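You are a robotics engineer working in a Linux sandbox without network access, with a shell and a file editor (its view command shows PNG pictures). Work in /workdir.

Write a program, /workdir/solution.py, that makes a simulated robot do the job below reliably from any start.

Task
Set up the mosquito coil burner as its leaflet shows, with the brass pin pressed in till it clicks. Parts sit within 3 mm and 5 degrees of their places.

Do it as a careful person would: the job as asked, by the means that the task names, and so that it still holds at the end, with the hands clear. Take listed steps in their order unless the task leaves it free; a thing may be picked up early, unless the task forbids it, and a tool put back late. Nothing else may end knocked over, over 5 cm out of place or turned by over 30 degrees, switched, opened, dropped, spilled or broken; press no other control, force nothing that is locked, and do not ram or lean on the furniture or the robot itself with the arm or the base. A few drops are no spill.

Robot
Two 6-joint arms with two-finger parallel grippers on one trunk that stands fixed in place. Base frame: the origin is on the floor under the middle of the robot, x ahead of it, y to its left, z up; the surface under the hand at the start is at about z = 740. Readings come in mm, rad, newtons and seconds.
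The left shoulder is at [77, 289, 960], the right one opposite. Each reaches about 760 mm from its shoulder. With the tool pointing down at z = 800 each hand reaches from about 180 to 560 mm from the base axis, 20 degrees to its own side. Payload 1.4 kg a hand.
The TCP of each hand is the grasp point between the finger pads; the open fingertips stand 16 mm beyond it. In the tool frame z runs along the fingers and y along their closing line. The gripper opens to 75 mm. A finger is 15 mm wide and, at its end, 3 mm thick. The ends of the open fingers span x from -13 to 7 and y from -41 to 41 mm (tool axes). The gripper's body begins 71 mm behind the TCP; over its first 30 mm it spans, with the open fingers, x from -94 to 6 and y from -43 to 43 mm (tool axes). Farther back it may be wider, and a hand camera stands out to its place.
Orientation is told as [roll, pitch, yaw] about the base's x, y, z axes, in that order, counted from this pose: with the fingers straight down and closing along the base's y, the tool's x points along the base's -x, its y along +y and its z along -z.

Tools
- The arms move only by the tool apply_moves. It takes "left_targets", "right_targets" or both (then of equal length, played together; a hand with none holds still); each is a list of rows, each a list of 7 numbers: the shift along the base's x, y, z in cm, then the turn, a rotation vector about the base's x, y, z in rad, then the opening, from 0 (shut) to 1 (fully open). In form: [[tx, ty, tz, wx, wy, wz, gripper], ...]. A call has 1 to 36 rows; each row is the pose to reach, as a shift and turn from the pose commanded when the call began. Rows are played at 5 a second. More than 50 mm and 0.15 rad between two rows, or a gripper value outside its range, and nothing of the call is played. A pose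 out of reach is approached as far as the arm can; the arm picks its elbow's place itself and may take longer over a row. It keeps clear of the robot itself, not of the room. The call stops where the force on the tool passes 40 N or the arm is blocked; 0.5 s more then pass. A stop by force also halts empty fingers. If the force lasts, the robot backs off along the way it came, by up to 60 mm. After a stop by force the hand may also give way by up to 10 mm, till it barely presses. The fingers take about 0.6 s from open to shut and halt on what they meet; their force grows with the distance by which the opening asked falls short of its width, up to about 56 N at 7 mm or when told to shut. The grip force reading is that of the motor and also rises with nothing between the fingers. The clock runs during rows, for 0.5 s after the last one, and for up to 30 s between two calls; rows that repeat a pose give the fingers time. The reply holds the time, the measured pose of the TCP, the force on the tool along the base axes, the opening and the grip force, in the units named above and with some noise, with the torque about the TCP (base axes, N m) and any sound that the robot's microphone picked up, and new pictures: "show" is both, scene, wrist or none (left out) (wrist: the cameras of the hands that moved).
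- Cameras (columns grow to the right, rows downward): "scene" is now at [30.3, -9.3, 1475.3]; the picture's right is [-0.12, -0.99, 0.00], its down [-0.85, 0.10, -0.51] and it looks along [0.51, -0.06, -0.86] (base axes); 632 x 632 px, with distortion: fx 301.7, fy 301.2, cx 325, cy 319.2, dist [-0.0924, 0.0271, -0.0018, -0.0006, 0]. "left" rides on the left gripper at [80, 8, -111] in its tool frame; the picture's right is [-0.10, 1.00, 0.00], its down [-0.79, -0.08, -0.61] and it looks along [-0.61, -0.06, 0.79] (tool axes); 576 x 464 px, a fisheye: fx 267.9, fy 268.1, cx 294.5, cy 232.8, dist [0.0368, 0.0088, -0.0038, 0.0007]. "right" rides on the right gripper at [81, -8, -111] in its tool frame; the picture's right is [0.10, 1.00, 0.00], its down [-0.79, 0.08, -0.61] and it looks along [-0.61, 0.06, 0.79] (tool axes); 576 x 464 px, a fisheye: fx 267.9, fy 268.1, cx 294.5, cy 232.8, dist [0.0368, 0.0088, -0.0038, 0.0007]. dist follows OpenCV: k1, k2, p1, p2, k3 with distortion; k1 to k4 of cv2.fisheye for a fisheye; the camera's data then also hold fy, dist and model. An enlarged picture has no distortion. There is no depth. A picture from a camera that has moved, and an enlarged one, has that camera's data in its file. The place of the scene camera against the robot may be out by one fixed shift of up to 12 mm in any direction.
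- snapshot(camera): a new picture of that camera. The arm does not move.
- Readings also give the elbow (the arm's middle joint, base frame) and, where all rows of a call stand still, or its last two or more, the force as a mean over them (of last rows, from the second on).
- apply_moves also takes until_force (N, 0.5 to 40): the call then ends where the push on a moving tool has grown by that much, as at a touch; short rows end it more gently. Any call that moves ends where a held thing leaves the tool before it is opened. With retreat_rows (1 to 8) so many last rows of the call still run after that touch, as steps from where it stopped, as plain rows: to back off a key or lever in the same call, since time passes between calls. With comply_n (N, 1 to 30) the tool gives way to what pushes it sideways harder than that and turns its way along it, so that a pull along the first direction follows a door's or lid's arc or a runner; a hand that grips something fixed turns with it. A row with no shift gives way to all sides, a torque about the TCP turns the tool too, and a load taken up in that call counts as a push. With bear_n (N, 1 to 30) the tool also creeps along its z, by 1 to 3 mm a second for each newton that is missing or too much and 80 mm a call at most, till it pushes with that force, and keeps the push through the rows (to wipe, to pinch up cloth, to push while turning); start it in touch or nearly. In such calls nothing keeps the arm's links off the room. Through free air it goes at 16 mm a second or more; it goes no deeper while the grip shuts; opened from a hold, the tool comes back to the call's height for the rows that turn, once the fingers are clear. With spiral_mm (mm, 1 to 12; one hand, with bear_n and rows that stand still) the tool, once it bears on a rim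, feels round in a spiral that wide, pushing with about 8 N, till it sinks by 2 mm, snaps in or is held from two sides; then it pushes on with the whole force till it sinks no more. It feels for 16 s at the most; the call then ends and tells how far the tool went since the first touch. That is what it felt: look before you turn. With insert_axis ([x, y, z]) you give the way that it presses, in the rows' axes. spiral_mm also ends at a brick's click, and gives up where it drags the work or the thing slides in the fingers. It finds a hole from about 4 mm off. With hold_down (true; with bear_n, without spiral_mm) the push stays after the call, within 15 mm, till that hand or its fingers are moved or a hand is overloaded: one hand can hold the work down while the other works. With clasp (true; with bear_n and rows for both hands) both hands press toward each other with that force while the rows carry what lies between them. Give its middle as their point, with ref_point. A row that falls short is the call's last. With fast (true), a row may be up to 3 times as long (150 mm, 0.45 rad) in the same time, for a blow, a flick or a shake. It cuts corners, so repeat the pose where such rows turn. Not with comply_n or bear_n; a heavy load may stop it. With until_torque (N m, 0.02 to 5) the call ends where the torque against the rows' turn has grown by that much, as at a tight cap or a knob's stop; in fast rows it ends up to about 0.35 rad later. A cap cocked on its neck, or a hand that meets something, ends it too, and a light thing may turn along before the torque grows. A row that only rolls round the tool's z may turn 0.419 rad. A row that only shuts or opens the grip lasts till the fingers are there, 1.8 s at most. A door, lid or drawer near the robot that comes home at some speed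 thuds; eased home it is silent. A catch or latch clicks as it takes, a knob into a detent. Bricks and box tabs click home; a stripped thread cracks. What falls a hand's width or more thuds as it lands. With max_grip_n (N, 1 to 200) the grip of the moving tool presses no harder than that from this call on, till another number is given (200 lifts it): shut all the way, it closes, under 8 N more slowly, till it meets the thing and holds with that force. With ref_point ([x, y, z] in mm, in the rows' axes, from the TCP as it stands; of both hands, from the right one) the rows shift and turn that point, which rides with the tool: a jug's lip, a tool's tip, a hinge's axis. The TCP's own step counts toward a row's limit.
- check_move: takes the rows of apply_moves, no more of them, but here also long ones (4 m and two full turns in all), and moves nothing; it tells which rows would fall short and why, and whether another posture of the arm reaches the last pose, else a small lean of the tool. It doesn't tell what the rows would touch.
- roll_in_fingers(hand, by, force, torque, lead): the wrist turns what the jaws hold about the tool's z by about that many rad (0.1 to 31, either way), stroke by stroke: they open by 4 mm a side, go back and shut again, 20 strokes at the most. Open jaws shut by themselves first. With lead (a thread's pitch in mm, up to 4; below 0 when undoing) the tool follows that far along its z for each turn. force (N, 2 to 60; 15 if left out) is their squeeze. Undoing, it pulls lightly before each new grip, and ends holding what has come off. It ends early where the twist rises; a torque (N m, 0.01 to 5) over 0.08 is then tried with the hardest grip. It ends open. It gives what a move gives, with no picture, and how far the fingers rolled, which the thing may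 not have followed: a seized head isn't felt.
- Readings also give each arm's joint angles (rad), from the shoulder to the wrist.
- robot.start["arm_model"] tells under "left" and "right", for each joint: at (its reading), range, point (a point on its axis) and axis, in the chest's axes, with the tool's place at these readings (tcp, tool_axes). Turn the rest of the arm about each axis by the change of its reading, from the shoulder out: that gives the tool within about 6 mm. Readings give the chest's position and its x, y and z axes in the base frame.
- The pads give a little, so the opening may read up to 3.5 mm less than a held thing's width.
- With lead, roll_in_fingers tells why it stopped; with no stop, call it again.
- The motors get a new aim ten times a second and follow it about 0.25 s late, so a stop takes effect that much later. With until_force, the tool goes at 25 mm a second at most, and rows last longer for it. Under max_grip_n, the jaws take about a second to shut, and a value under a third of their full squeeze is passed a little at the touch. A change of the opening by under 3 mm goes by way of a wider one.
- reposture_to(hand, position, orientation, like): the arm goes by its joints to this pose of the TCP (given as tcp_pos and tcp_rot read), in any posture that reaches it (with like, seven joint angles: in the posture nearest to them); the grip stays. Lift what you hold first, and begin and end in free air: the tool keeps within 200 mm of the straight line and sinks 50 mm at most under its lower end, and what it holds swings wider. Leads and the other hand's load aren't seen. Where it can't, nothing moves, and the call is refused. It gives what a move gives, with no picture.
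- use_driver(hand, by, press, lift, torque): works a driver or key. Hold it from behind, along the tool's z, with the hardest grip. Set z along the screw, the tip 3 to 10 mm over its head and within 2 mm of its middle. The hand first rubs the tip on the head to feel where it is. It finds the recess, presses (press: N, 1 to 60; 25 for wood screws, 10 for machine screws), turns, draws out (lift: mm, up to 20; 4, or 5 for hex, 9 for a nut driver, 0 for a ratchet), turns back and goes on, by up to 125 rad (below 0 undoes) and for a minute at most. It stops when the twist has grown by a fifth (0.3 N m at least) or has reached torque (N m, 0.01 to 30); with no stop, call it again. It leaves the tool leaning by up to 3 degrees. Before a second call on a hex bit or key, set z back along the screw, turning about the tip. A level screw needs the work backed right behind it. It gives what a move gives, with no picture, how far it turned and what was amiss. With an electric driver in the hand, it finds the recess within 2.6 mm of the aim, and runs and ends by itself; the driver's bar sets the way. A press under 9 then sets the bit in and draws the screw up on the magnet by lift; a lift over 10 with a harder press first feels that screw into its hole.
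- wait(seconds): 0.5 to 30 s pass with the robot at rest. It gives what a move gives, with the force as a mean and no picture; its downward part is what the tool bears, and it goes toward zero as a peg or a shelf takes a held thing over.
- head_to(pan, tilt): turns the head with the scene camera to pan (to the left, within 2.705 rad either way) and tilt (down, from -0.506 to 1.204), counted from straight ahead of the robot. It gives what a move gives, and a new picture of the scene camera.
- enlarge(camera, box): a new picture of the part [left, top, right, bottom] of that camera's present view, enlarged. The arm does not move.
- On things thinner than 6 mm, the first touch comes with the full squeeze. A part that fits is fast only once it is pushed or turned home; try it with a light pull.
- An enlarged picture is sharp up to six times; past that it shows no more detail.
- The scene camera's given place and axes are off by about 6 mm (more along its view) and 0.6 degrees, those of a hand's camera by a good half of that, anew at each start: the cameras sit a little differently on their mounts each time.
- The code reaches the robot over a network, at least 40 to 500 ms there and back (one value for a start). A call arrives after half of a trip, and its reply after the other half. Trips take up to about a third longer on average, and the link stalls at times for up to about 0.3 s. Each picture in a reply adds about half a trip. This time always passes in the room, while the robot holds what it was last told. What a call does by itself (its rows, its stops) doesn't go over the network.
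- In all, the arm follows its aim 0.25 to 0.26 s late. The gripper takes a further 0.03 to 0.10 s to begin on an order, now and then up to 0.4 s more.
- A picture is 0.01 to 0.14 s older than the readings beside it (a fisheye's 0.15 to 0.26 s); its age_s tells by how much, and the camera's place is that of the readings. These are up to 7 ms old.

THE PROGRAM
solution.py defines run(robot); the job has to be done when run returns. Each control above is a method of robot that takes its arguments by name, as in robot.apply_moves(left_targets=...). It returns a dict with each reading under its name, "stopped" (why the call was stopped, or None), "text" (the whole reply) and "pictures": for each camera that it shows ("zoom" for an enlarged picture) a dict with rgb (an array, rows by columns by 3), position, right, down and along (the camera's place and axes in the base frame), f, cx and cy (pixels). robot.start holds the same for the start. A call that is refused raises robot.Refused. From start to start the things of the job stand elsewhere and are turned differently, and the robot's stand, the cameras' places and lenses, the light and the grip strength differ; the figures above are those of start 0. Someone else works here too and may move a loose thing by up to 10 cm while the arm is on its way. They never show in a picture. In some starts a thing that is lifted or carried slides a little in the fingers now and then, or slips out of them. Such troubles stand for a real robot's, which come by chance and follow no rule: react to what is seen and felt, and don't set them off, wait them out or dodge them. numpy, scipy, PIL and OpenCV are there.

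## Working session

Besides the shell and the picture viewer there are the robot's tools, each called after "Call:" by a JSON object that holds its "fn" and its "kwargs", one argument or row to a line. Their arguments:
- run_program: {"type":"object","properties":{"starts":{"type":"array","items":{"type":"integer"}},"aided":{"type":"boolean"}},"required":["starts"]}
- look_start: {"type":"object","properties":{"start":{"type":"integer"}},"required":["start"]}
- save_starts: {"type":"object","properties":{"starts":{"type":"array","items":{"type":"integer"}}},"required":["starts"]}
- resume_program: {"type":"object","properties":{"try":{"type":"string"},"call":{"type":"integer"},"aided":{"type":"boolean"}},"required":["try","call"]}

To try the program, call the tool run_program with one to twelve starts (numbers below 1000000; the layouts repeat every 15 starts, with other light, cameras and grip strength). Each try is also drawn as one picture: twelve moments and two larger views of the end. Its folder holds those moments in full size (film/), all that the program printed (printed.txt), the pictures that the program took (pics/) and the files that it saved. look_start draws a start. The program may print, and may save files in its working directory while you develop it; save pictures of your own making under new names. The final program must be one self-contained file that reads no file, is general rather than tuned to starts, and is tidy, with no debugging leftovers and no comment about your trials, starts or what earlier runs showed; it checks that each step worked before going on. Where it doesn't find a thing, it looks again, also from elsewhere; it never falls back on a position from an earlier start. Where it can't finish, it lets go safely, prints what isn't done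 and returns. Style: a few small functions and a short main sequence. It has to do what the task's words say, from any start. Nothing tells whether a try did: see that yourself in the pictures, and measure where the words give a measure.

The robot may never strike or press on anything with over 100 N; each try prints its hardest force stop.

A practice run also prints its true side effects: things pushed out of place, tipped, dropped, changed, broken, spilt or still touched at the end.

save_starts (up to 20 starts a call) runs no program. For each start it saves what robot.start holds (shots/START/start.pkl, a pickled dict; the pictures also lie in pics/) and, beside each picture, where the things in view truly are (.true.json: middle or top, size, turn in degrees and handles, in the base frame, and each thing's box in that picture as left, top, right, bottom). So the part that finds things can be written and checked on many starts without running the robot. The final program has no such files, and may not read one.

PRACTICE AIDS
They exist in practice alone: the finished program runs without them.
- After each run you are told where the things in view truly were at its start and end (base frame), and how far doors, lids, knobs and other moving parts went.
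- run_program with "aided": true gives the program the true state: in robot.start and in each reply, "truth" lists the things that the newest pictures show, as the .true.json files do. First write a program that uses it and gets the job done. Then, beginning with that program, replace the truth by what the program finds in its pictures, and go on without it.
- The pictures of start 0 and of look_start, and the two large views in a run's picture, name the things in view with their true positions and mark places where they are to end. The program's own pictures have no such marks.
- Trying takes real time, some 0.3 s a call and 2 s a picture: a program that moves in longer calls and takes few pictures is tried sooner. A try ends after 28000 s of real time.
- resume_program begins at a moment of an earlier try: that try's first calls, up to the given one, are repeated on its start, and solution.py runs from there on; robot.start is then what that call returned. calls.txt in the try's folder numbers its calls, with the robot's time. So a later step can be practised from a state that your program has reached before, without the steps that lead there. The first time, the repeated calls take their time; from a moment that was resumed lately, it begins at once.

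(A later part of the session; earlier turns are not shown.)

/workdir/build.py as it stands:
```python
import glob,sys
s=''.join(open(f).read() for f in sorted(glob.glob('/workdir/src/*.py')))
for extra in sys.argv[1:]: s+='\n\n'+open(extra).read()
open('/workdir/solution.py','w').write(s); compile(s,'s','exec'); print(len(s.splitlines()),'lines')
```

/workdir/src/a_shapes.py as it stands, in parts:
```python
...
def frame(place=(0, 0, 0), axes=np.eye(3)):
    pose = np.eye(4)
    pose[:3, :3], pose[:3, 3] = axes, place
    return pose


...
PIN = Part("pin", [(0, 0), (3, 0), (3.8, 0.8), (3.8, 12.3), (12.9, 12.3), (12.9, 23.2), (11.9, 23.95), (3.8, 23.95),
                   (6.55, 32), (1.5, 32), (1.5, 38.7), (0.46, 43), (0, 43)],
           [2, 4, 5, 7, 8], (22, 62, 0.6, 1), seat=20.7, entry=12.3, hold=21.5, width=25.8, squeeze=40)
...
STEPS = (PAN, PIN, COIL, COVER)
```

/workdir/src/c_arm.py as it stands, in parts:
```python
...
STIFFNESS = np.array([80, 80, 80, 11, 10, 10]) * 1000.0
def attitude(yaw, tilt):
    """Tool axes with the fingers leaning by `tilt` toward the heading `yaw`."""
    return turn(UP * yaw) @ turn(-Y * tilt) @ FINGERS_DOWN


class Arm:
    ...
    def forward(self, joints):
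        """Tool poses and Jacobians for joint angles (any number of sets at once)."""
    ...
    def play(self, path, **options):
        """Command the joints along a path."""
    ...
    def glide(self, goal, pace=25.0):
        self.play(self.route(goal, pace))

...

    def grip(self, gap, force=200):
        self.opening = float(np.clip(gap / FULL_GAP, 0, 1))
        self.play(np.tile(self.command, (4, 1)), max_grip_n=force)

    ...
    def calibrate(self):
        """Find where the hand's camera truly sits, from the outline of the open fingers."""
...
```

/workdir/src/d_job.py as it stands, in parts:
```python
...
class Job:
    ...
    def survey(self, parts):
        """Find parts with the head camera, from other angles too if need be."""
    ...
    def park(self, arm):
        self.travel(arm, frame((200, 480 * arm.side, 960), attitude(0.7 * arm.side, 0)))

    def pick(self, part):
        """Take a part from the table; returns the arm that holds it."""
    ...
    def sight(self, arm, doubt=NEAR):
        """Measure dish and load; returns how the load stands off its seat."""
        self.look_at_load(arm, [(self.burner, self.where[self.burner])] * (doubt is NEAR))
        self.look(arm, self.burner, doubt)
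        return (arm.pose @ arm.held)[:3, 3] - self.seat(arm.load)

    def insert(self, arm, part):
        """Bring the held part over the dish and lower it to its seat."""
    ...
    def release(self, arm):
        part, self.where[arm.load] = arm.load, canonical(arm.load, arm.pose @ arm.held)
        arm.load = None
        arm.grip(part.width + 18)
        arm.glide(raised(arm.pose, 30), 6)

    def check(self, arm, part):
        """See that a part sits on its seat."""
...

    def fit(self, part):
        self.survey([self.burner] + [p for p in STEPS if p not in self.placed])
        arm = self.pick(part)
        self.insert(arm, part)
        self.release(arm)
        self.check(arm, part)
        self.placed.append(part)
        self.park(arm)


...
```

View /workdir/start0/pics/000_scene.png

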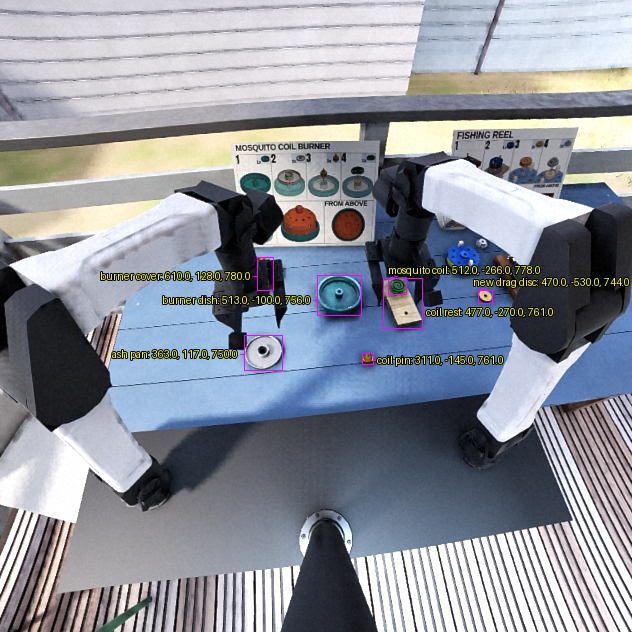

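```bash
cd /workdir && cat runs/015_start0/printed.txt | head -80; ls runs/015_start0 runs/015_start0/film pics tmp; cat runs/015_start0/calls.txt | head -50
```

```text
      #1 fingers 0.98 at [316.8  96.2 965.5] lean 179.6 moved [-4.6  0.3  3.8] 0.1s
    glide [200. 480. 960.] miss [ 0.8  0.8 -0.1] F [0.4 0.4 0.9] gap 75.0 t 4.2
      #2 fingers 0.97 at [ 347.6 -186.6  954.6] lean 179.3 moved [ 1.   0.7 -7.3] 0.1s
    glide [ 200. -480.  960.] miss [-0.4  0.6  0.2] F [ 1.4 -0.5  0.4] gap 75.0 t 7.9
survey []
      #3 dish 0.86 at [ 514.3 -106.4  769.5] lean 0.7 moved [-17.7  15.6  24. ] 0.2s
      #4 ash pan 0.84 at [371.9 110.5 731.4] lean 0.5 moved [-0.1  4.5  8.9] 0.2s
      #5 pin 0.87 at [ 321.2 -152.2  720.4] lean 0.9 moved [-2.8  1.8  9.4] 0.1s
      #6 pin 0.53 at [ 349.1 -173.   703.7] lean 92.0 moved [ 46.6 -19.  -28.8] 0.2s
      #7 coil 0.93 at [ 517.6 -273.8  765.4] lean 0.4 moved [-24.4  10.2  35.4] 0.4s
      #8 cover 0.83 at [622.8 119.6 726.6] lean 0.6 moved [-15.2  -4.4  34.1] 0.2s
pick ['ash pan']
  plan right tilt 15 q [ 0.93  1.07  1.07  0.74  1.57 -0.  ]
    glide [366.1 107.1 828.2] miss [-3.  -2.9  5.1] F [-3.1 -2.9  0.1] gap 58.0 t 19.6
      #9 ash pan 0.78 at [364.  127.2 744.5] lean 2.2 moved [-3.7 18.1  4.5] 2.6s
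    settle [359.2 124.  802.4] miss [0.1 0.6 1. ] F [ 0.3 -0.6 -0.2] gap 58.0 t 26.9
      #10 ash pan 0.12 at [351.  117.5 741.3] lean 4.5 moved [-9.8 -8.6 -3. ] 0.2s
      #11 ash pan 0.12 at [349.1 137.6 775. ] lean 3.2 moved [-11.7  11.5  30.7] 0.9s
Traceback (most recent call last):
  File "solution.py", line 820, in run
    try: _run(robot)
         ~~~~^^^^^^^
  File "solution.py", line 774, in run
    job.fit(part)
    ~~~~~~~^^^^^^
  File "solution.py", line 760, in fit
    arm = self.pick(part)
  File "solution.py", line 805, in g
    r=f(self,*a,**k)
  File "solution.py", line 693, in pick
    self.look(arm, part, (12, 9, 0.04))
    ~~~~~~~~~^^^^^^^^^^^^^^^^^^^^^^^^^^
  File "solution.py", line 615, in look
    raise Trouble(f"the {part.name} is not where it was")
<run_path>.Trouble: the ash pan is not where it was
pics:

runs/015_start0:
calls.txt
film
film.png
pics
printed.txt
solution.py
v001.jpg
v001.pkl
v002.jpg
v002.pkl
v003.jpg
v003.pkl
v004.jpg
v004.pkl
v005.jpg
v005.pkl
v006.jpg
v006.pkl
v007.jpg
v007.pkl
v008.jpg
v008.pkl
v009.jpg
v009.pkl
v010.jpg
v010.pkl
v011.jpg
v011.pkl

runs/015_start0/film:
00_0s.png
01_0s.png
02_8s.png
03_8s.png
04_9s.png
05_9s.png
06_20s.png
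07_20s.png
08_27s.png
09_27s.png
10_28s.png
11_28s.png

tmp:
D.pkl
a.png
b.png
c.png
coil.png
cover.png
dish.png
pan.png
pin.png
y0.png
y1.png
y10.png
y11.png
y12.png
y13.png
y2.png
y3.png
y4.png
y5.png
y6.png
y7.png
y8.png
y9.png
z0.png
z1.png
z10.png
z11.png
z12.png
z13.png
z14.png
z15.png
z16.png
z17.png
z18.png
z19.png
z2.png
z20.png
z21.png
z22.png
z3.png
z4.png
z5.png
z6.png
z7.png
z8.png
z9.png
1 0.1 s enlarge
2 4.2 s apply_moves
3 4.4 s enlarge
4 7.9 s apply_moves
5 9.2 s head_to
6 9.5 s enlarge
7 9.9 s enlarge
8 10.4 s enlarge
9 10.9 s enlarge
10 11.6 s enlarge
11 12.3 s enlarge
12 19.6 s apply_moves
13 19.9 s enlarge
14 26.9 s apply_moves
15 27.1 s enlarge
16 27.6 s enlarge
```

```bash
cd /workdir && python3 - <<'E'
s=open('src/d_job.py').read()
i=s.index("    def fit(self, part):")
s=s[:i]+'''    def press(self, arm):
        """Press the held pin home."""
        rest = arm.command
        for force in (10, 18, 26, 34):
            arm.push(rest, force)
            print('PRESS', force, arm.reading['text'])
            self.sight(arm)
        arm.push(rest, 0)
        self.sight(arm)

    def recover(self):
        """Free both hands and move them out of the way."""
        for arm in self.arms:
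            if arm.load:
                raise SystemError("loaded")
            arm.grip(max(arm.gap, 40))
            self.park(arm)

    def fit(self, part):
        self.survey([self.burner] + [p for p in STEPS if p not in self.placed])
        arm = self.pick(part)
        self.insert(arm, part)
        if part is PIN:
            self.press(arm)
        self.release(arm)
        self.check(arm, part)
        self.placed.append(part)
        self.park(arm)


def run(robot):
    job = Job(robot)
    for arm in job.arms:
        arm.calibrate()
        arm.glide(frame((200, 480 * arm.side, 960), attitude(0.7 * arm.side, 0)), 35)
    for part in STEPS:
        for _ in range(3):
            try:
                job.fit(part)
                break
            except (Trouble, robot.Refused) as trouble:
                print(trouble)
                job.recover()
        else:
            return
'''
open('src/d_job.py','w').write(s)
s=open('src/c_arm.py').read()
s=s.replace('''    def grip(self''','''    def push(self, rest, force):
        """Bear straight down with about this force, on top of the joint command `rest`."""
        end = rest - self.forward(self.joints)[1][2] * force / STIFFNESS
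        self.play(np.linspace(self.command, end, 9)[1:])

    def grip(self''')
open('src/c_arm.py','w').write(s)
E
python3 build.py x_dbg.py
```

```text
854 lines
```

Call:
{"fn": "run_program", "kwargs": {
  "starts": [0]
}}

```text
start 0: the program ran to its end; ended at 212 s after 131 calls; force stops 0; side effects: none; picture: runs/016_start0/film.png
truly, at the start (base frame, mm): burner dish middle [513.0, -100.0, 756.0], turned 62.0 degrees; ash pan middle [363.0, 117.0, 750.0], turned 34.0 degrees; mosquito coil middle [512.0, -266.0, 778.0], turned -83.0 degrees; burner cover middle [610.0, 128.0, 780.0], turned -76.0 degrees; coil pin middle [311.0, -145.0, 761.0], turned -12.0 degrees; coil rest middle [477.0, -270.0, 761.0], turned -83.0 degrees; new drag disc middle [470.0, -530.0, 744.0], turned -90.0 degrees
truly, at the end (base frame, mm): burner dish middle [513.0, -100.0, 756.0], turned 62.0 degrees; ash pan middle [514.0, -100.0, 762.0], turned 3.0 degrees; mosquito coil middle [512.0, -266.0, 778.0], turned -83.0 degrees; burner cover middle [610.0, 128.0, 780.0], turned -76.0 degrees; coil pin middle [311.0, -145.0, 761.0], turned -12.0 degrees; new drag disc middle [470.0, -530.0, 744.0], turned -90.0 degrees; coil rest middle [477.0, -270.0, 761.0], turned -83.0 degrees
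0.76 at [514.2 -95.9 754.6] lean 0.2 moved [ 0.5 -0.1 -7.6] 0.2s
the ash pan is not on its seat
recover []
    grip (75.0,) force 0.1 F [0.2 0.1 0.2] gap 75.0 t 180.2
park ['left']
    glide [200. 480. 960.] miss [-0.2  0.4 -0.8] F [0.2 0.6 0.4] gap 75.0 t 181.3
    grip (49.2,) force 0.1 F [ 0.8  1.6 -1.7] gap 49.2 t 183.0
park ['right']
    glide [513.4 -95.9 834.9] miss [-1.5 -1.8 -5.8] F [-2.9 -1.3 -0.7] gap 49.2 t 184.1
    glide [ 200. -480.  960.] miss [ 4.  -1.2  2. ] F [ 1.1 -1.9  0. ] gap 49.2 t 189.2
survey []
      #65 dish 0.86 at [ 514.3 -106.3  739.8] lean 0.7 moved [-3.7 -2.3 24.1] 0.2s
      #66 ash pan 0.31 at [ 432.3 -278.6  748.9] lean 2.2 moved [-21.7   7.4  26.5] 0.2s
      #67 ash pan 0.86 at [ 519.6 -107.9  744.7] lean 0.4 moved [-22.4   4.1  22.3] 0.2s
      #68 pin 0.87 at [ 320.8 -152.   721.4] lean 0.5 moved [-3.2  2.  10.5] 0.1s
      #69 pin 0.53 at [ 348.9 -172.6  703.3] lean 88.0 moved [ 46.4 -18.6 -29.2] 0.2s
      #70 coil 0.94 at [ 517.9 -273.9  764.9] lean 0.4 moved [-24.1  10.1  35. ] 0.5s
      #71 cover 0.83 at [622.9 119.6 726.5] lean 0.5 moved [-15.1  -4.4  34.1] 0.1s
pick ['ash pan']
no way to reach the ash pan
recover []
    grip (75.0,) force 0.1 F [-0.3  0.7  0.6] gap 75.0 t 196.5
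park ['left']
    glide [200. 480. 960.] miss [-0.1  0.5 -0.8] F [ 0.4 -0.5 -0.1] gap 75.0 t 197.6
    grip (49.2,) force 0.1 F [0.8 0.1 0.8] gap 49.2 t 199.3
park ['right']
    glide [ 200. -480.  960.] miss [ 3.6 -0.9  1.8] F [ 0.3 -0.7  0.5] gap 49.2 t 200.4
survey []
      #72 dish 0.86 at [ 514.3 -106.3  740. ] lean 0.7 moved [-3.7 -4.3 24.1] 0.2s
      #73 ash pan 0.31 at [ 461.3 -303.9  673.3] lean 0.6 moved [  7.3 -17.9 -49.1] 0.2s
      #74 ash pan 0.86 at [ 519.5 -107.9  744.8] lean 0.4 moved [-22.5   4.1  22.3] 0.2s
      #75 pin 0.87 at [ 320.8 -152.1  721.3] lean 0.5 moved [-3.2  1.9 10.4] 0.1s
      #76 pin 0.50 at [ 331.8 -170.1  735.2] lean 91.8 moved [ 29.3 -16.1   2.8] 0.2s
      #77 coil 0.94 at [ 517.8 -273.8  765. ] lean 0.4 moved [-24.2  10.2  35.1] 0.4s
      #78 cover 0.83 at [622.8 119.6 726.6] lean 0.6 moved [-15.2  -4.4  34.2] 0.1s
pick ['ash pan']
no way to reach the ash pan
recover []
    grip (75.0,) force 0.1 F [ 0.3 -0.1  0.2] gap 75.0 t 207.6
park ['left']
    glide [200. 480. 960.] miss [-0.1  0.5 -0.8] F [ 0.5 -1.   0.1] gap 75.0 t 208.7
    grip (49.2,) force 0.1 F [ 1.5 -0.3 -0.3] gap 49.2 t 210.4
park ['right']
    glide [ 200. -480.  960.] miss [ 3.4 -0.4  1.7] F [ 1.  -1.  -0.3] gap 49.2 t 211.5
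```

```bash
cd /workdir && sed -n 18,125p runs/016_start0/printed.txt | cut -c1-170
```

```text
    settle [360.1 124.7 780. ] miss [-1.7 -3.2 -5.7] F [1.6 0.9 0.4] gap 58.0 t 31.8
      #11 ash pan 0.76 at [361.8 126.  744.9] lean 0.1 moved [ 0.7 -0.1  0.2] 0.2s
    settle [360.7 124.6 768.2] miss [-0.3  0.3  2.3] F [-0.7  0.4 -0.6] gap 58.0 t 36.0
      #12 ash pan 0.77 at [361.  126.4 744.8] lean 0.1 moved [-0.7  0.4 -0. ] 0.2s
    settle [360.  125.1 768.2] miss [2.3 2.3 3.3] F [ 0.9  0.8 -0.2] gap 58.0 t 40.3
      #13 ash pan 0.77 at [361.4 126.6 744.9] lean 0.1 moved [0.3 0.2 0.1] 0.2s
    settle [360.3 125.2 768.2] miss [0.1 1.1 0.9] F [0.9 0.3 0.6] gap 58.0 t 44.5
      #14 ash pan 0.77 at [361.2 126.2 744.9] lean 0.1 moved [-0.2 -0.4  0. ] 0.2s
    settle [360.1 124.9 768.3] miss [-1.5 -2.1 -3.6] F [-0.8 -1.4  0.5] gap 58.0 t 48.7
      #15 ash pan 0.77 at [361.1 126.5 744.3] lean 0.1 moved [-0.1  0.2 -0.6] 0.2s
    settle [360.1 125.  767.7] miss [0.7 1.1 0.3] F [0.1 1.  0. ] gap 58.0 t 53.0
      #16 ash pan 0.78 at [361.1 126.7 745.1] lean 0.1 moved [-0.1  0.3  0.8] 0.2s
    grip (0, 25) force 21.3 F [-0.2 -0.9  0.1] gap 31.3 t 57.0
    settle [360.4 125.7 781.5] miss [-2.  -3.6 -8.4] F [ 0.3  0.4 -1.1] gap 31.3 t 61.5
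      #17 ash pan 0.77 at [358.8 122.7 750.6] lean 0.9 moved [0.3 0.4 0.5] 0.1s
insert ['right', 'ash pan']
    glide [358.4 122.1 809.1] miss [ -3.5  -5.6 -13.7] F [ 0.1 -0.6 -1.3] gap 31.3 t 63.3
    glide [ 512.9 -106.9  830.4] miss [-2.9 -0.  -5.5] F [ 2.2  1.1 -0.3] gap 31.3 t 67.0
      #18 ash pan 0.78 at [ 510.7 -106.6  802.5] lean 0.8 moved [-0. -0.  0.] 0.1s
      #19 dish 0.57 at [526.7 -93.6 739.2] lean 16.1 moved [12.9 12.7 -0.8] 1.4s
      #20 dish 0.74 at [513.6 -97.8 744.6] lean 0.9 moved [-0.3  8.6  4.6] 0.5s
  OFF [-2.11 -9.24 45.36] lean 1.3 held [0.52 0.09 8.97] bend [-1.5  2.5  0.3]
    settle [511.6 -97.7 825. ] miss [-1.2  0.1  0.1] F [ 0.9  0.4 -0.6] gap 31.3 t 73.8
      #21 ash pan 0.76 at [511.2 -97.1 802.7] lean 0.3 moved [ 0.  0. -0.] 0.1s
      #22 dish 0.70 at [512.4 -96.  744.6] lean 0.4 moved [-0.2  1.2 -0. ] 0.2s
  OFF [-1.4  -0.82 45.61] lean 0.4 held [0.51 0.1  8.98] bend [-1.1  2.3  0.2]
    settle [511.8 -96.9 804. ] miss [0.4 0.4 1.8] F [ 0.2  0.8 -1.1] gap 31.3 t 78.8
      #23 ash pan 0.76 at [513.2 -95.9 783.4] lean 0.2 moved [-0.  0. -0.] 0.1s
      #24 dish 0.72 at [512.8 -96.5 743.9] lean 0.3 moved [ 0.1 -0.1 -0.7] 0.2s
  OFF [ 0.18  0.6  27.01] lean 0.5 held [0.52 0.11 8.98] bend [-1.   2.1  0.2]
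    settle [512.2 -97.1 803.3] miss [ 0.2 -0.4  1.4] F [-1.2 -0.8 -0.6] gap 31.3 t 83.5
      #25 ash pan 0.76 at [513.4 -97.  782.3] lean 0.1 moved [ 0. -0. -0.] 0.1s
      #26 dish 0.73 at [513.3 -96.9 743.5] lean 0.1 moved [ 0.1 -0.3 -0.3] 0.2s
  OFF [ 0.06 -0.06 26.23] lean 0.1 held [0.52 0.1  8.99] bend [-1.   2.1  0.2]
    settle [512.4 -97.4 803. ] miss [ 0.4  0.4 -0.2] F [ 1.5  1.  -0.9] gap 31.3 t 88.0
      #27 ash pan 0.76 at [513.7 -96.4 780.4] lean 0.1 moved [-0.  0.  0.] 0.1s
      #28 dish 0.73 at [513.4 -97.  743.8] lean 0.1 moved [ 0.  -0.1  0.2] 0.2s
  OFF [ 0.3   0.53 24.12] lean 0.1 held [0.52 0.1  8.98] bend [-1.   2.   0.2]
    settle [512.5 -97.5 794.2] miss [0.6 0.8 4. ] F [-0.8 -0.6 -0.7] gap 31.3 t 93.7
      #29 ash pan 0.77 at [514.  -96.2 775.8] lean 0.1 moved [-0. -0.  0.] 0.1s
      #30 dish 0.75 at [513.3 -96.8 743.4] lean 0.2 moved [-0.2  0.2 -0.4] 0.2s
  OFF [ 0.83  0.52 19.93] lean 0.2 held [0.53 0.11 8.95] bend [-1.2  2.   0.2]
    settle [512.2 -97.1 802.8] miss [-0.7 -0.5 -2. ] F [ 0.4  0.6 -0.3] gap 31.3 t 98.3
      #31 ash pan 0.77 at [512.5 -97.1 778.5] lean 0.4 moved [0.1 0.  0.1] 0.1s
      #32 dish 0.74 at [512.9 -96.2 743.8] lean 0.1 moved [-0.3  0.5  0.5] 0.2s
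  OFF [-0.46 -0.97 22.13] lean 0.5 held [0.53 0.08 8.88] bend [-1.2  1.9  0.2]
    settle [512.1 -96.6 803.2] miss [0.5 0.6 1.3] F [ 1.3  0.6 -0.3] gap 31.3 t 102.9
      #33 ash pan 0.76 at [513.5 -95.4 782.1] lean 0.2 moved [ 0.   0.  -0.1] 0.1s
      #34 dish 0.73 at [513.3 -96.4 743.9] lean 0.3 moved [ 0.3 -0.2  0. ] 0.2s
  OFF [ 0.27  1.1  25.68] lean 0.2 held [0.52 0.11 8.97] bend [-1.   2.1  0.2]
    settle [512.4 -97.2 803.3] miss [-1.2 -0.9 -2.6] F [-0.4 -0.9 -0.8] gap 31.3 t 107.5
      #35 ash pan 0.77 at [511.9 -97.7 778.3] lean 0.4 moved [-0.  -0.   0.1] 0.1s
      #36 dish 0.72 at [513.6 -97.4 743.7] lean 0.1 moved [ 0.3 -0.7 -0.1] 0.2s
  OFF [-1.69 -0.35 22.07] lean 0.5 held [0.54 0.1  8.91] bend [-1.1  2.   0.2]
    settle [512.7 -97.8 803.1] miss [-0.6 -0.4 -3. ] F [-0.6 -0.6 -1.1] gap 31.3 t 112.1
      #37 ash pan 0.76 at [512.8 -97.8 777.7] lean 0.3 moved [-0. -0.  0.] 0.1s
      #38 dish 0.74 at [512.9 -96.6 743.4] lean 0.2 moved [-0.6  0.7 -0.3] 0.2s
  OFF [-0.24 -1.17 21.79] lean 0.2 held [0.54 0.09 8.9 ] bend [-1.   1.9  0.2]
    settle [512.3 -97.1 802.8] miss [1.  0.6 2. ] F [-0.5 -0.1 -1.2] gap 31.3 t 116.7
      #39 ash pan 0.76 at [514.3 -96.  782.4] lean 0.3 moved [ 0.   0.  -0.1] 0.1s
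      #40 dish 0.73 at [512.8 -95.9 743.7] lean 0.1 moved [-0.3  0.7  0.2] 0.2s
  OFF [ 1.52 -0.03 26.21] lean 0.2 held [0.52 0.1  8.97] bend [-1.   2.   0.2]
    settle [511.9 -96.5 803.1] miss [-0.3 -0.4  0.2] F [ 1.3  1.2 -1.1] gap 31.3 t 121.4
      #41 ash pan 0.76 at [512.4 -96.5 780.9] lean 0.1 moved [-0.  -0.   0.1] 0.2s
      #42 dish 0.73 at [512.7 -96.2 743.9] lean 0.2 moved [-0.  -0.2  0.3] 0.2s
  OFF [-0.32 -0.39 24.5 ] lean 0.1 held [0.54 0.09 8.91] bend [-1.1  1.9  0.2]
    settle [511.9 -96.5 794.3] miss [1.9 0.8 4.9] F [-1.3 -0.7 -0.5] gap 31.3 t 127.0
      #43 ash pan 0.76 at [514.8 -95.1 776.8] lean 0.5 moved [ 0.  0. -0.] 0.1s
      #44 dish 0.75 at [513.  -96.1 743.3] lean 0.2 moved [ 0.2 -0.1 -0.6] 0.2s
  OFF [ 1.93  1.09 21.02] lean 0.4 held [0.52 0.1  8.94] bend [-1.1  2.   0.2]
    settle [512.  -96.7 802.7] miss [-1.2  0.4 -3.2] F [-1.   0.1 -1.2] gap 31.3 t 131.6
      #45 ash pan 0.77 at [511.5 -95.8 777.1] lean 0.3 moved [-0. -0.  0.] 0.1s
      #46 dish 0.73 at [512.5 -95.5 743.6] lean 0.1 moved [-0.3  0.7  0.4] 0.2s
  OFF [-1.01 -0.42 20.99] lean 0.3 held [0.54 0.1  8.91] bend [-1.2  1.9  0.2]
    settle [511.7 -95.9 803. ] miss [1.3 1.  3.2] F [-0.9  0.4 -1. ] gap 31.3 t 136.3
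      #47 ash pan 0.76 at [514.  -94.3 783.8] lean 0.4 moved [ 0.   0.  -0.1] 0.1s
      #48 dish 0.73 at [513.  -96.5 744. ] lean 0.3 moved [ 0.5 -1.1  0.4] 0.1s
  OFF [ 1.05  2.32 27.24] lean 0.2 held [0.51 0.1  8.99] bend [-1.   2.1  0.2]
    settle [512.  -97.3 803.5] miss [ 0.6 -0.7  1.1] F [-1.9 -0.7 -0.8] gap 31.3 t 140.8
      #49 ash pan 0.76 at [513.5 -97.5 782.2] lean 0.1 moved [-0. -0.  0.] 0.1s
      #50 dish 0.72 at [512.8 -97.2 743.5] lean 0.2 moved [-0.1 -0.5 -0.5] 0.4s
  OFF [ 0.57 -0.33 26.16] lean 0.2 held [0.52 0.09 8.97] bend [-1.   2.   0.2]
    settle [512.1 -97.6 802.9] miss [0.2 0.1 0.7] F [-0.6 -0.8 -0.4] gap 31.3 t 145.5
      #51 ash pan 0.76 at [513.1 -97.  781.2] lean 0.0 moved [-0.  0.  0.] 0.1s
      #52 dish 0.73 at [513.4 -97.4 743.7] lean 0.1 moved [ 0.5 -0.3  0.2] 0.2s
  OFF [-0.35  0.41 24.98] lean 0.1 held [0.53 0.1  8.95] bend [-1.   1.9  0.2]
    settle [512.7 -97.9 794.1] miss [0.5 0.9 3.9] F [-2.1 -0.5 -1.1] gap 31.3 t 151.3
      #53 ash pan 0.77 at [514.1 -96.5 775.6] lean 0.2 moved [-0. -0.  0.] 0.1s
      #54 dish 0.76 at [513.  -96.8 743.3] lean 0.2 moved [-0.5  0.6 -0.4] 0.2s
  OFF [ 1.18  0.27 19.81] lean 0.3 held [0.53 0.1  8.92] bend [-1.2  2.   0.2]
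    settle [512.  -97.2 802.7] miss [-0.7 -0.2 -2.6] F [ 1.6  0.  -1.1] gap 31.3 t 155.9
      #55 ash pan 0.77 at [512.1 -97.  777.7] lean 0.2 moved [0. 0. 0.] 0.1s
      #56 dish 0.73 at [513.3 -96.4 744.2] lean 0.0 moved [0.4 0.3 0.9] 0.2s
  OFF [-1.14 -0.58 21.02] lean 0.2 held [0.53 0.1  8.91] bend [-1.2  2.   0.2]
    settle [512.4 -96.9 803.6] miss [ 0.2 -0.   0.4] F [ 1.8  0.8 -1.9] gap 31.3 t 160.5
      #57 ash pan 0.76 at [513.4 -96.4 781.6] lean 0.1 moved [-0.  0. -0.] 0.1s
      #58 dish 0.73 at [513.3 -96.3 744. ] lean 0.2 moved [ 0.1  0.1 -0.2] 0.2s
  OFF [ 0.09  0.12 25.08] lean 0.2 held [0.54 0.1  8.93] bend [-1.   2.   0.2]
    settle [512.5 -97.1 794.4] miss [ 0.4 -0.   1.6] F [ 0.   0.6 -1.6] gap 31.3 t 166.3
      #59 ash pan 0.77 at [513.8 -96.5 773.6] lean 0.2 moved [0. 0. 0.] 0.1s
      #60 dish 0.77 at [513.3 -97.  743.8] lean 0.1 moved [-0.  -0.4 -0.2] 0.2s
  OFF [ 0.49  0.39 17.29] lean 0.3 held [0.53 0.1  8.91] bend [-1.1  2.1  0.2]
    settle [512.4 -97.4 778.7] miss [0.3 0.9 5.8] F [-4.  -1.5 -1.6] gap 31.3 t 172.3
      #61 ash pan 0.79 at [513.7 -95.9 762.1] lean 0.6 moved [-0. -0.  0.] 0.1s
      #62 dish 0.80 at [512.6 -96.  743.1] lean 0.3 moved [-0.7  0.9 -0.7] 0.2s
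  OFF [1.06 0.01 6.52] lean 0.8 held [0.55 0.1  8.9 ] bend [-1.3  1.9  0.2]
release ['right']
    grip (49.8,) force 0.2 F [-0.1 -0.5 -0.2] gap 49.2 t 175.1
```

```bash
cd /workdir && cat x_arm.py | head -60; for r in 009_start0 010_start0 011_start0 012_start0; do echo == $r; wc -l runs/$r/printed.txt; ls runs/$r; done; head -70 runs/010_start0/printed.txt | cut -c1-200
```

```text
def run(robot):
    np.set_printoptions(precision=2,suppress=True,linewidth=190)
    rng=np.random.default_rng(1); out=[]
    D=np.array([4,17,11,8,7,7])/1000
    T={t['name']:t for t in robot.start['truth']}
    for name,nm,part,tilt in (('left','ash pan',PAN,.3),('right','mosquito coil',COIL,.6)):
        A=Arm(robot,name); A.calibrate()
        t=T[nm]; P=frame(t['centre'][:2]+[t['foot_top_z'][0]],turn(UP*np.radians(t['yaw']-90)))
        pos=P[:3,3]+UP*55
        if name=='left' and pos[0]>500: tilt=.6
        g=frame(pos,attitude(A.bearing(pos),tilt))
        A.glide(raised(g,60))
        A.reading=r=robot.reposture_to(hand=name,position=pos.tolist(),orientation=Rotation.from_matrix(g[:3,:3]@FINGERS_DOWN).as_euler('xyz').tolist())
        q0=A.solve(g)[0]; q=q0.copy()
        P,s=A.view(hull(part,P,35),[(Fingers(75),A.pose)]).find(part,[P],(50,36,.145)); print('score',s)
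        for hi,lo,n,sg in ((1.8,.7,12,[1,1,-1,1,1,1]),(2.6,.7,16,[1,1,-1,1,1,1]),(3.4,.7,24,[1.3,.8,-1.2,1.2,1.2,1]),(2.2,1.2,16,[1.3,1,1,-1.3,1.3,1])):
            E=[];V=[];Q=[];t0=A.reading['time']
            for i in range(8):
                t=frame(pos+rng.normal(size=3)*2,g[:3,:3]); q1=A.solve(t,q)[0]
                w=np.linspace(hi,lo,n)*(-1)**np.arange(n); w[0]/=2
                try: A.play(np.vstack([q,q1+w[:,None]*D*sg,q1]),fast=True); q=q1
                except Exception as e: print(e); break
                p,s=A.view(hull(part,P,8),[(Fingers(75),A.pose)]).find(part,[P],(6,4,0))
                true=P[:3,3]-(p[:3,3]-A.pose[:3,3])
                E.append((A.pose-t)[:3,3]);V.append(true-t[:3,3]);Q.append((np.array(A.reading[name+'_joint angles'])[A.used]-q)*1000)
            if len(E)>2: print(name,(hi,lo,n),'mean',np.mean(E[1:],0),'read',np.std(E[1:],0),'true',np.std(V[1:],0),'diff',np.std(np.subtract(V,E)[1:],0),'qstd',np.std(Q[1:],0).round(1))
        A.glide(raised(g,80))
        A.glide(frame((200,480*A.side,960),attitude(.7*A.side,0)))
== 009_start0
38 runs/009_start0/printed.txt
calls.txt
film
film.png
pics
printed.txt
solution.py
== 010_start0
0 runs/010_start0/printed.txt
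calls.txt
film
film.png
log.pkl
pics
printed.txt
solution.py
== 011_start0
28 runs/011_start0/printed.txt
calls.txt
film
film.png
pics
printed.txt
solution.py
== 012_start0
10 runs/012_start0/printed.txt
calls.txt
film
film.png
pics
printed.txt
solution.py
```

```bash
cd /workdir && tail -32 runs/010_start0/solution.py; cat runs/011_start0/printed.txt | cut -c1-200; cat runs/012_start0/printed.txt runs/012_start5/printed.txt | cut -c1-200; cat t11.py
```

```text
    def level(self, pose):
        """Correct the tool's attitude by a part that is known to stand level; returns the part's corrected pose."""
        tool = self.pose
        right = frame(tool[:3, 3], swing(pose[:3, 2], UP)) @ frame(-tool[:3, 3])
        self.bend = self.bend @ inv(tool) @ right @ tool
        return right @ pose


def run(robot):
    import pickle
    rng=np.random.default_rng(1); out=[]
    for name,pos,tilt in (('left',(450,60,840),.3),('right',(620,-150,850),.8)):
        A=Arm(robot,name)
        pos=np.array(pos,float); g=frame(pos,attitude(A.bearing(pos),tilt))
        A.reading=robot.reposture_to(hand=name,position=pos.tolist(),orientation=Rotation.from_matrix(g[:3,:3]@FINGERS_DOWN).as_euler('xyz').tolist())
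        q0=A.solve(g)[0]; q=q0.copy(); log=[]
        def step(d,n=1):
            nonlocal q
            A.play(np.linspace(q,q+d,n+1)); q=q+d; log.append((A.reading['time'],q-q0,A.joints-q0,np.array(A.reading[name+'_joint angles'])[A.used]-q0))
        sg=np.array([1,1,-1,1,1,1.])
        step(sg*.04,3)
        for i in range(3): step(sg*0)
        for i in range(14): step(-sg*.003)
        for i in range(2): step(sg*0)
        for i in range(14): step(sg*.003)
        for i in range(4): step(-sg*.01)
        for i in range(4): step(sg*.01)
        step(-sg*.04,6); step(sg*0)
        for i in range(30): step(rng.normal(size=6)*.008-(q-q0)*.3)
        out.append(log)
        A.glide(frame((200,480*A.side,960),attitude(.7*A.side,0)))
    pickle.dump(out,open('log.pkl','wb'))
left (0, 0, 1, 1) mean [-1.8  0.7 -2.6  9.5  8.6  2.8] std [1.7, 1.22, 0.94, 1.68, 2.24, 0.78] qstd [3.5 5.1 7.1 3.4 1.4 3.4] 1.3
left (1.3, 0.6, 10, 1) mean [-1.7  0.4 -2.4  3.9  5.9 -0.3] std [0.88, 0.49, 1.03, 1.83, 1.69, 1.67] qstd [0.8 2.7 5.  3.3 0.7 1.5] 3.1
left (1.8, 0.7, 12, 1) mean [-1.6  0.  -2.   3.8  4.1 -0.9] std [0.43, 0.58, 0.49, 1.0, 0.88, 1.78] qstd [1.1 2.2 3.5 1.8 1.2 1.5] 3.5
row 2 steps farther than a row can; nothing moved
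row 2 steps farther than a row can; nothing moved
row 2 steps farther than a row can; nothing moved
row 2 steps farther than a row can; nothing moved
row 2 steps farther than a row can; nothing moved
row 2 steps farther than a row can; nothing moved
row 2 steps farther than a row can; nothing moved
row 2 steps farther than a row can; nothing moved
row 2 steps farther than a row can; nothing moved
left (2.4, 0.8, 16, 1) mean [-1.5 -1.7  1.2  3.7  2.4 -1.2] std [0.85, 1.26, 2.33, 0.0, 0.0, 0.0] qstd [2.4 4.8 8.9 8.5 0.7 2.2] 0.0
left (1.3, 0.5, 10, 2) mean [-1.8  1.3  2.8  3.6  3.1  0.4] std [0.93, 0.55, 1.36, 1.51, 2.97, 1.11] qstd [1.3 3.  5.5 3.3 0.7 1.5] 5.3
right (0, 0, 1, 1) mean [-0.6  2.2  3.   5.  -5.3 -2.7] std [1.23, 0.67, 2.49, 0.94, 3.59, 0.86] qstd [1.5 6.6 8.3 5.9 1.8 1.7] 1.3
right (1.3, 0.6, 10, 1) mean [-1.4  0.1 -2.7 -0.9  4.   0. ] std [1.34, 0.51, 1.59, 1.06, 3.96, 2.05] qstd [1.3 2.8 4.3 2.3 1.3 1.4] 3.1
right (1.8, 0.7, 12, 1) mean [-1.5 -0.2 -2.1 -2.2  5.  -0.1] std [0.9, 0.64, 1.59, 1.52, 2.69, 1.37] qstd [1.6 2.  4.6 3.2 1.5 0.9] 3.5
row 2 steps farther than a row can; nothing moved
row 2 steps farther than a row can; nothing moved
row 2 steps farther than a row can; nothing moved
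row 2 steps farther than a row can; nothing moved
row 2 steps farther than a row can; nothing moved
row 2 steps farther than a row can; nothing moved
row 2 steps farther than a row can; nothing moved
row 2 steps farther than a row can; nothing moved
row 2 steps farther than a row can; nothing moved
right (2.4, 0.8, 16, 1) mean [-3.   0.5 -4.1 -2.1  7.7  0.2] std [1.15, 0.87, 1.92, 0.0, 0.0, 0.0] qstd [1.6 7.  6.8 4.4 1.1 1.1] 0.0
right (1.3, 0.5, 10, 2) mean [-2.5  0.4 -5.2 -1.5  4.6 -0.1] std [0.86, 0.68, 1.72, 1.56, 3.83, 1.32] qstd [1.1 2.6 4.1 3.8 1.4 1.4] 5.3
score 0.7165418919061819
left (1.8, 0.7, 12) mean [-0.83  0.95 -1.19] read [0.78 0.54 0.38] true [0.91 0.8  0.37] diff [0.36 0.44 0.15] qstd [1.  0.8 2.3 1.8 1.1 1.5]
left (2.6, 0.7, 16) mean [-1.53  0.58 -1.51] read [0.84 0.51 0.37] true [0.63 0.58 0.43] diff [0.31 0.51 0.08] qstd [1.6 1.9 2.1 2.3 1.2 2. ]
left (3.4, 0.7, 24) mean [-1.89  0.85 -1.47] read [0.57 0.35 0.52] true [0.49 0.48 0.61] diff [0.2  0.23 0.19] qstd [1.1 1.1 1.6 2.3 1.2 1.3]
left (2.2, 1.2, 16) mean [-0.22  0.27 -0.41] read [1.41 0.72 0.81] true [1.38 0.98 0.92] diff [0.32 0.32 0.16] qstd [1.6 4.  4.2 2.3 2.1 2. ]
score 0.9199351444919678
right (1.8, 0.7, 12) mean [-1.18 -0.06 -1.48] read [0.6  0.4  0.84] true [0.74 0.77 0.91] diff [0.2  0.54 0.28] qstd [1.1 2.5 2.  0.8 2.  2. ]
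right (2.6, 0.7, 16) mean [-1.19 -0.28 -1.55] read [0.57 0.4  0.72] true [0.59 0.65 0.75] diff [0.14 0.39 0.09] qstd [0.7 2.2 2.6 1.4 1.6 0.9]
right (3.4, 0.7, 24) mean [-1.76 -0.02 -2.26] read [0.46 0.34 0.62] true [0.41 0.4  0.82] diff [0.17 0.4  0.26] qstd [0.9 2.1 2.5 2.4 1.1 1.3]
right (2.2, 1.2, 16) mean [-0.62  0.1  -1.25] read [0.98 0.81 0.61] true [0.9  0.85 0.73] diff [0.2  0.45 0.17] qstd [2.1 2.1 4.7 3.3 1.9 1.4]
score 0.7994623203697407
left (1.8, 0.7, 12) mean [-0.83  0.03 -1.29] read [0.87 0.54 0.69] true [0.87 0.95 0.74] diff [0.11 0.65 0.09] qstd [1.1 1.8 2.9 2.5 1.3 1.5]
left (2.6, 0.7, 16) mean [-1.43  0.27 -2.45] read [0.62 0.42 1.27] true [0.57 0.57 1.41] diff [0.14 0.49 0.17] qstd [1.1 2.7 2.6 3.  0.3 0.5]
left (3.4, 0.7, 24) mean [-1.09  0.11 -1.17] read [0.49 0.57 0.87] true [0.51 0.79 0.95] diff [0.16 0.5  0.21] qstd [0.7 2.  3.3 2.9 1.3 1.1]
left (2.2, 1.2, 16) mean [-0.59 -0.2  -0.92] read [0.85 0.73 1.28] true [0.9  0.65 1.36] diff [0.16 0.44 0.21] qstd [1.7 2.5 6.2 6.5 1.3 1.7]
score 0.9104998499192513
right (1.8, 0.7, 12) mean [-1.18 -0.09 -2.09] read [0.43 0.42 0.62] true [0.47 0.76 0.54] diff [0.1  0.45 0.13] qstd [0.9 2.7 2.8 4.  0.8 1.3]
right (2.6, 0.7, 16) mean [-1.65 -0.33 -1.72] read [0.56 0.21 0.67] true [0.47 0.37 0.59] diff [0.13 0.39 0.17] qstd [0.6 1.2 1.4 1.6 1.  1.1]
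right (3.4, 0.7, 24) mean [-1.2  -0.1  -2.23] read [0.89 0.29 0.92] true [0.85 0.36 0.86] diff [0.09 0.33 0.18] qstd [0.9 1.3 3.5 2.7 1.6 1. ]
right (2.2, 1.2, 16) mean [-0.76 -0.26 -0.88] read [0.86 0.74 0.88] true [0.86 0.69 0.94] diff [0.08 0.3  0.17] qstd [2.2 2.4 4.6 3.  2.7 1.8]
import pickle,numpy as np,cv2
L=pickle.load(open('runs/010_start0/log.pkl','rb'))+pickle.load(open('runs/010_start5/log.pkl','rb'))
S=300;im=np.full((4*S,6*S,3),255,np.uint8)
for r,log in enumerate(L):
    c=np.array([l[1] for l in log])*1000;q=np.array([l[3] for l in log])*1000
    for j in range(6):
        sg=-1 if j==2 else 1
        f=lambda x,y:(int(j*S+(x*sg+20)*S/70),int((r+1)*S-(y*sg+20)*S/70))
        for g in range(-20,50,10):
            cv2.line(im,f(g*sg,-20*sg),f(g*sg,50*sg),(0,0,0) if g==-20 else(220,220,220));cv2.line(im,f(-20*sg,g*sg),f(50*sg,g*sg),(0,0,0) if g==-20 else (220,220,220))
        for i in range(len(c)-1):
            col=(255,0,0) if i<33 else (0,0,255) if i<43 else (0,170,0)
            cv2.line(im,f(c[i,j],q[i,j]),f(c[i+1,j],q[i+1,j]),col,1,cv2.LINE_AA);cv2.circle(im,f(c[i,j],q[i,j]),2,col,-1)
cv2.imwrite('tmp/a.png',im)
np.set_printoptions(precision=1,suppress=True,linewidth=170)
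for l in L[1][:46]: print(l[1][0]*1000,l[3]*1000)
```

```bash
cd /workdir && python3 t11.py > tmp/t11.txt; head -46 tmp/t11.txt
```

```text
39.99999999999998 [ 36.2  26.3 -30.   34.3  31.2  35. ]
39.99999999999998 [ 36.2  26.3 -32.   34.3  35.2  35. ]
39.99999999999998 [ 36.2  28.3 -32.   34.3  35.2  35. ]
39.99999999999998 [ 36.2  28.3 -32.   34.3  35.2  35. ]
36.99999999999998 [ 35.2  28.3 -32.   36.3  35.2  35. ]
33.99999999999997 [ 33.2  26.3 -32.   32.3  33.2  33. ]
30.99999999999997 [ 31.2  26.3 -32.   32.3  33.2  33. ]
27.999999999999968 [ 31.2  26.3 -32.   32.3  33.2  33. ]
24.999999999999968 [ 28.2  26.3 -32.   32.3  28.2  30. ]
21.999999999999964 [ 24.2  26.3 -32.   32.3  28.2  28. ]
18.99999999999996 [ 22.2  26.3 -27.   29.3  28.2  24. ]
15.99999999999996 [ 19.2  26.3 -27.   29.3  24.2  21. ]
12.999999999999956 [ 16.2  24.3 -25.   27.3  17.2  19. ]
9.999999999999954 [ 12.2  24.3 -25.   27.3  14.2  17. ]
6.99999999999995 [  9.2  24.3 -15.   18.3   9.2  16. ]
3.999999999999948 [  7.2  23.3 -15.   18.3   7.2  14. ]
0.9999999999999454 [ 3.2 19.3 -6.   4.3  5.2 10. ]
-2.0000000000000573 [ 2.2 16.3 -6.   4.3  3.2  9. ]
-2.0000000000000573 [ 2.2 16.3 -6.   4.3  3.2  9. ]
-2.0000000000000573 [ 2.2 16.3 -4.   4.3  3.2  9. ]
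0.9999999999999454 [ 2.2 17.3 -4.   4.3  3.2  9. ]
3.999999999999948 [ 2.2 16.3 -2.   3.3  3.2  9. ]
6.99999999999995 [ 5.2 16.3 -2.   8.3  5.2 10. ]
9.999999999999954 [ 7.2 16.3 -2.   8.3  7.2 10. ]
12.999999999999956 [ 9.2 17.3 -2.   8.3  7.2 10. ]
15.99999999999996 [12.2 17.3 -4.   8.3  9.2 10. ]
18.99999999999996 [16.2 17.3 -9.  18.3 14.2 14. ]
21.999999999999964 [ 19.2  16.3 -11.   18.3  16.2  16. ]
24.999999999999968 [ 21.2  17.3 -11.   18.3  17.2  17. ]
27.999999999999968 [ 24.2  17.3 -13.   20.3  21.2  19. ]
30.99999999999997 [ 26.2  17.3 -13.   20.3  22.2  21. ]
33.99999999999997 [ 29.2  17.3 -18.   27.3  22.2  26. ]
36.99999999999998 [ 35.2  23.3 -27.   34.3  33.2  28. ]
39.99999999999998 [ 35.2  24.3 -29.   34.3  33.2  28. ]
29.99999999999997 [ 33.2  24.3 -29.   32.3  33.2  28. ]
19.99999999999996 [ 24.2  23.3 -22.   18.3  28.2  26. ]
9.999999999999954 [ 14.2  23.3 -16.   15.3  14.2  16. ]
-5.551115123125783e-14 [ 3.2 21.3 -9.  10.3  5.2  9. ]
9.999999999999954 [ 9.2 21.3 -8.  11.3  9.2 10. ]
19.99999999999996 [16.2 21.3 -9.  22.3 16.2 14. ]
29.99999999999997 [24.2 23.3 -9.  22.3 21.2 19. ]
39.99999999999998 [ 33.2  23.3 -22.   31.3  29.2  26. ]
0.0 [ 3.2 21.3 -6.  10.3  9.2  9. ]
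0.0 [ 3.2 21.3 -6.  10.3  9.2  9. ]
3.944225195995521 [ 5.2 19.3 -4.  18.3  9.2 -3. ]
-3.4761456927210888 [ 2.2 17.3 -6.  17.3  9.2 -2. ]
```

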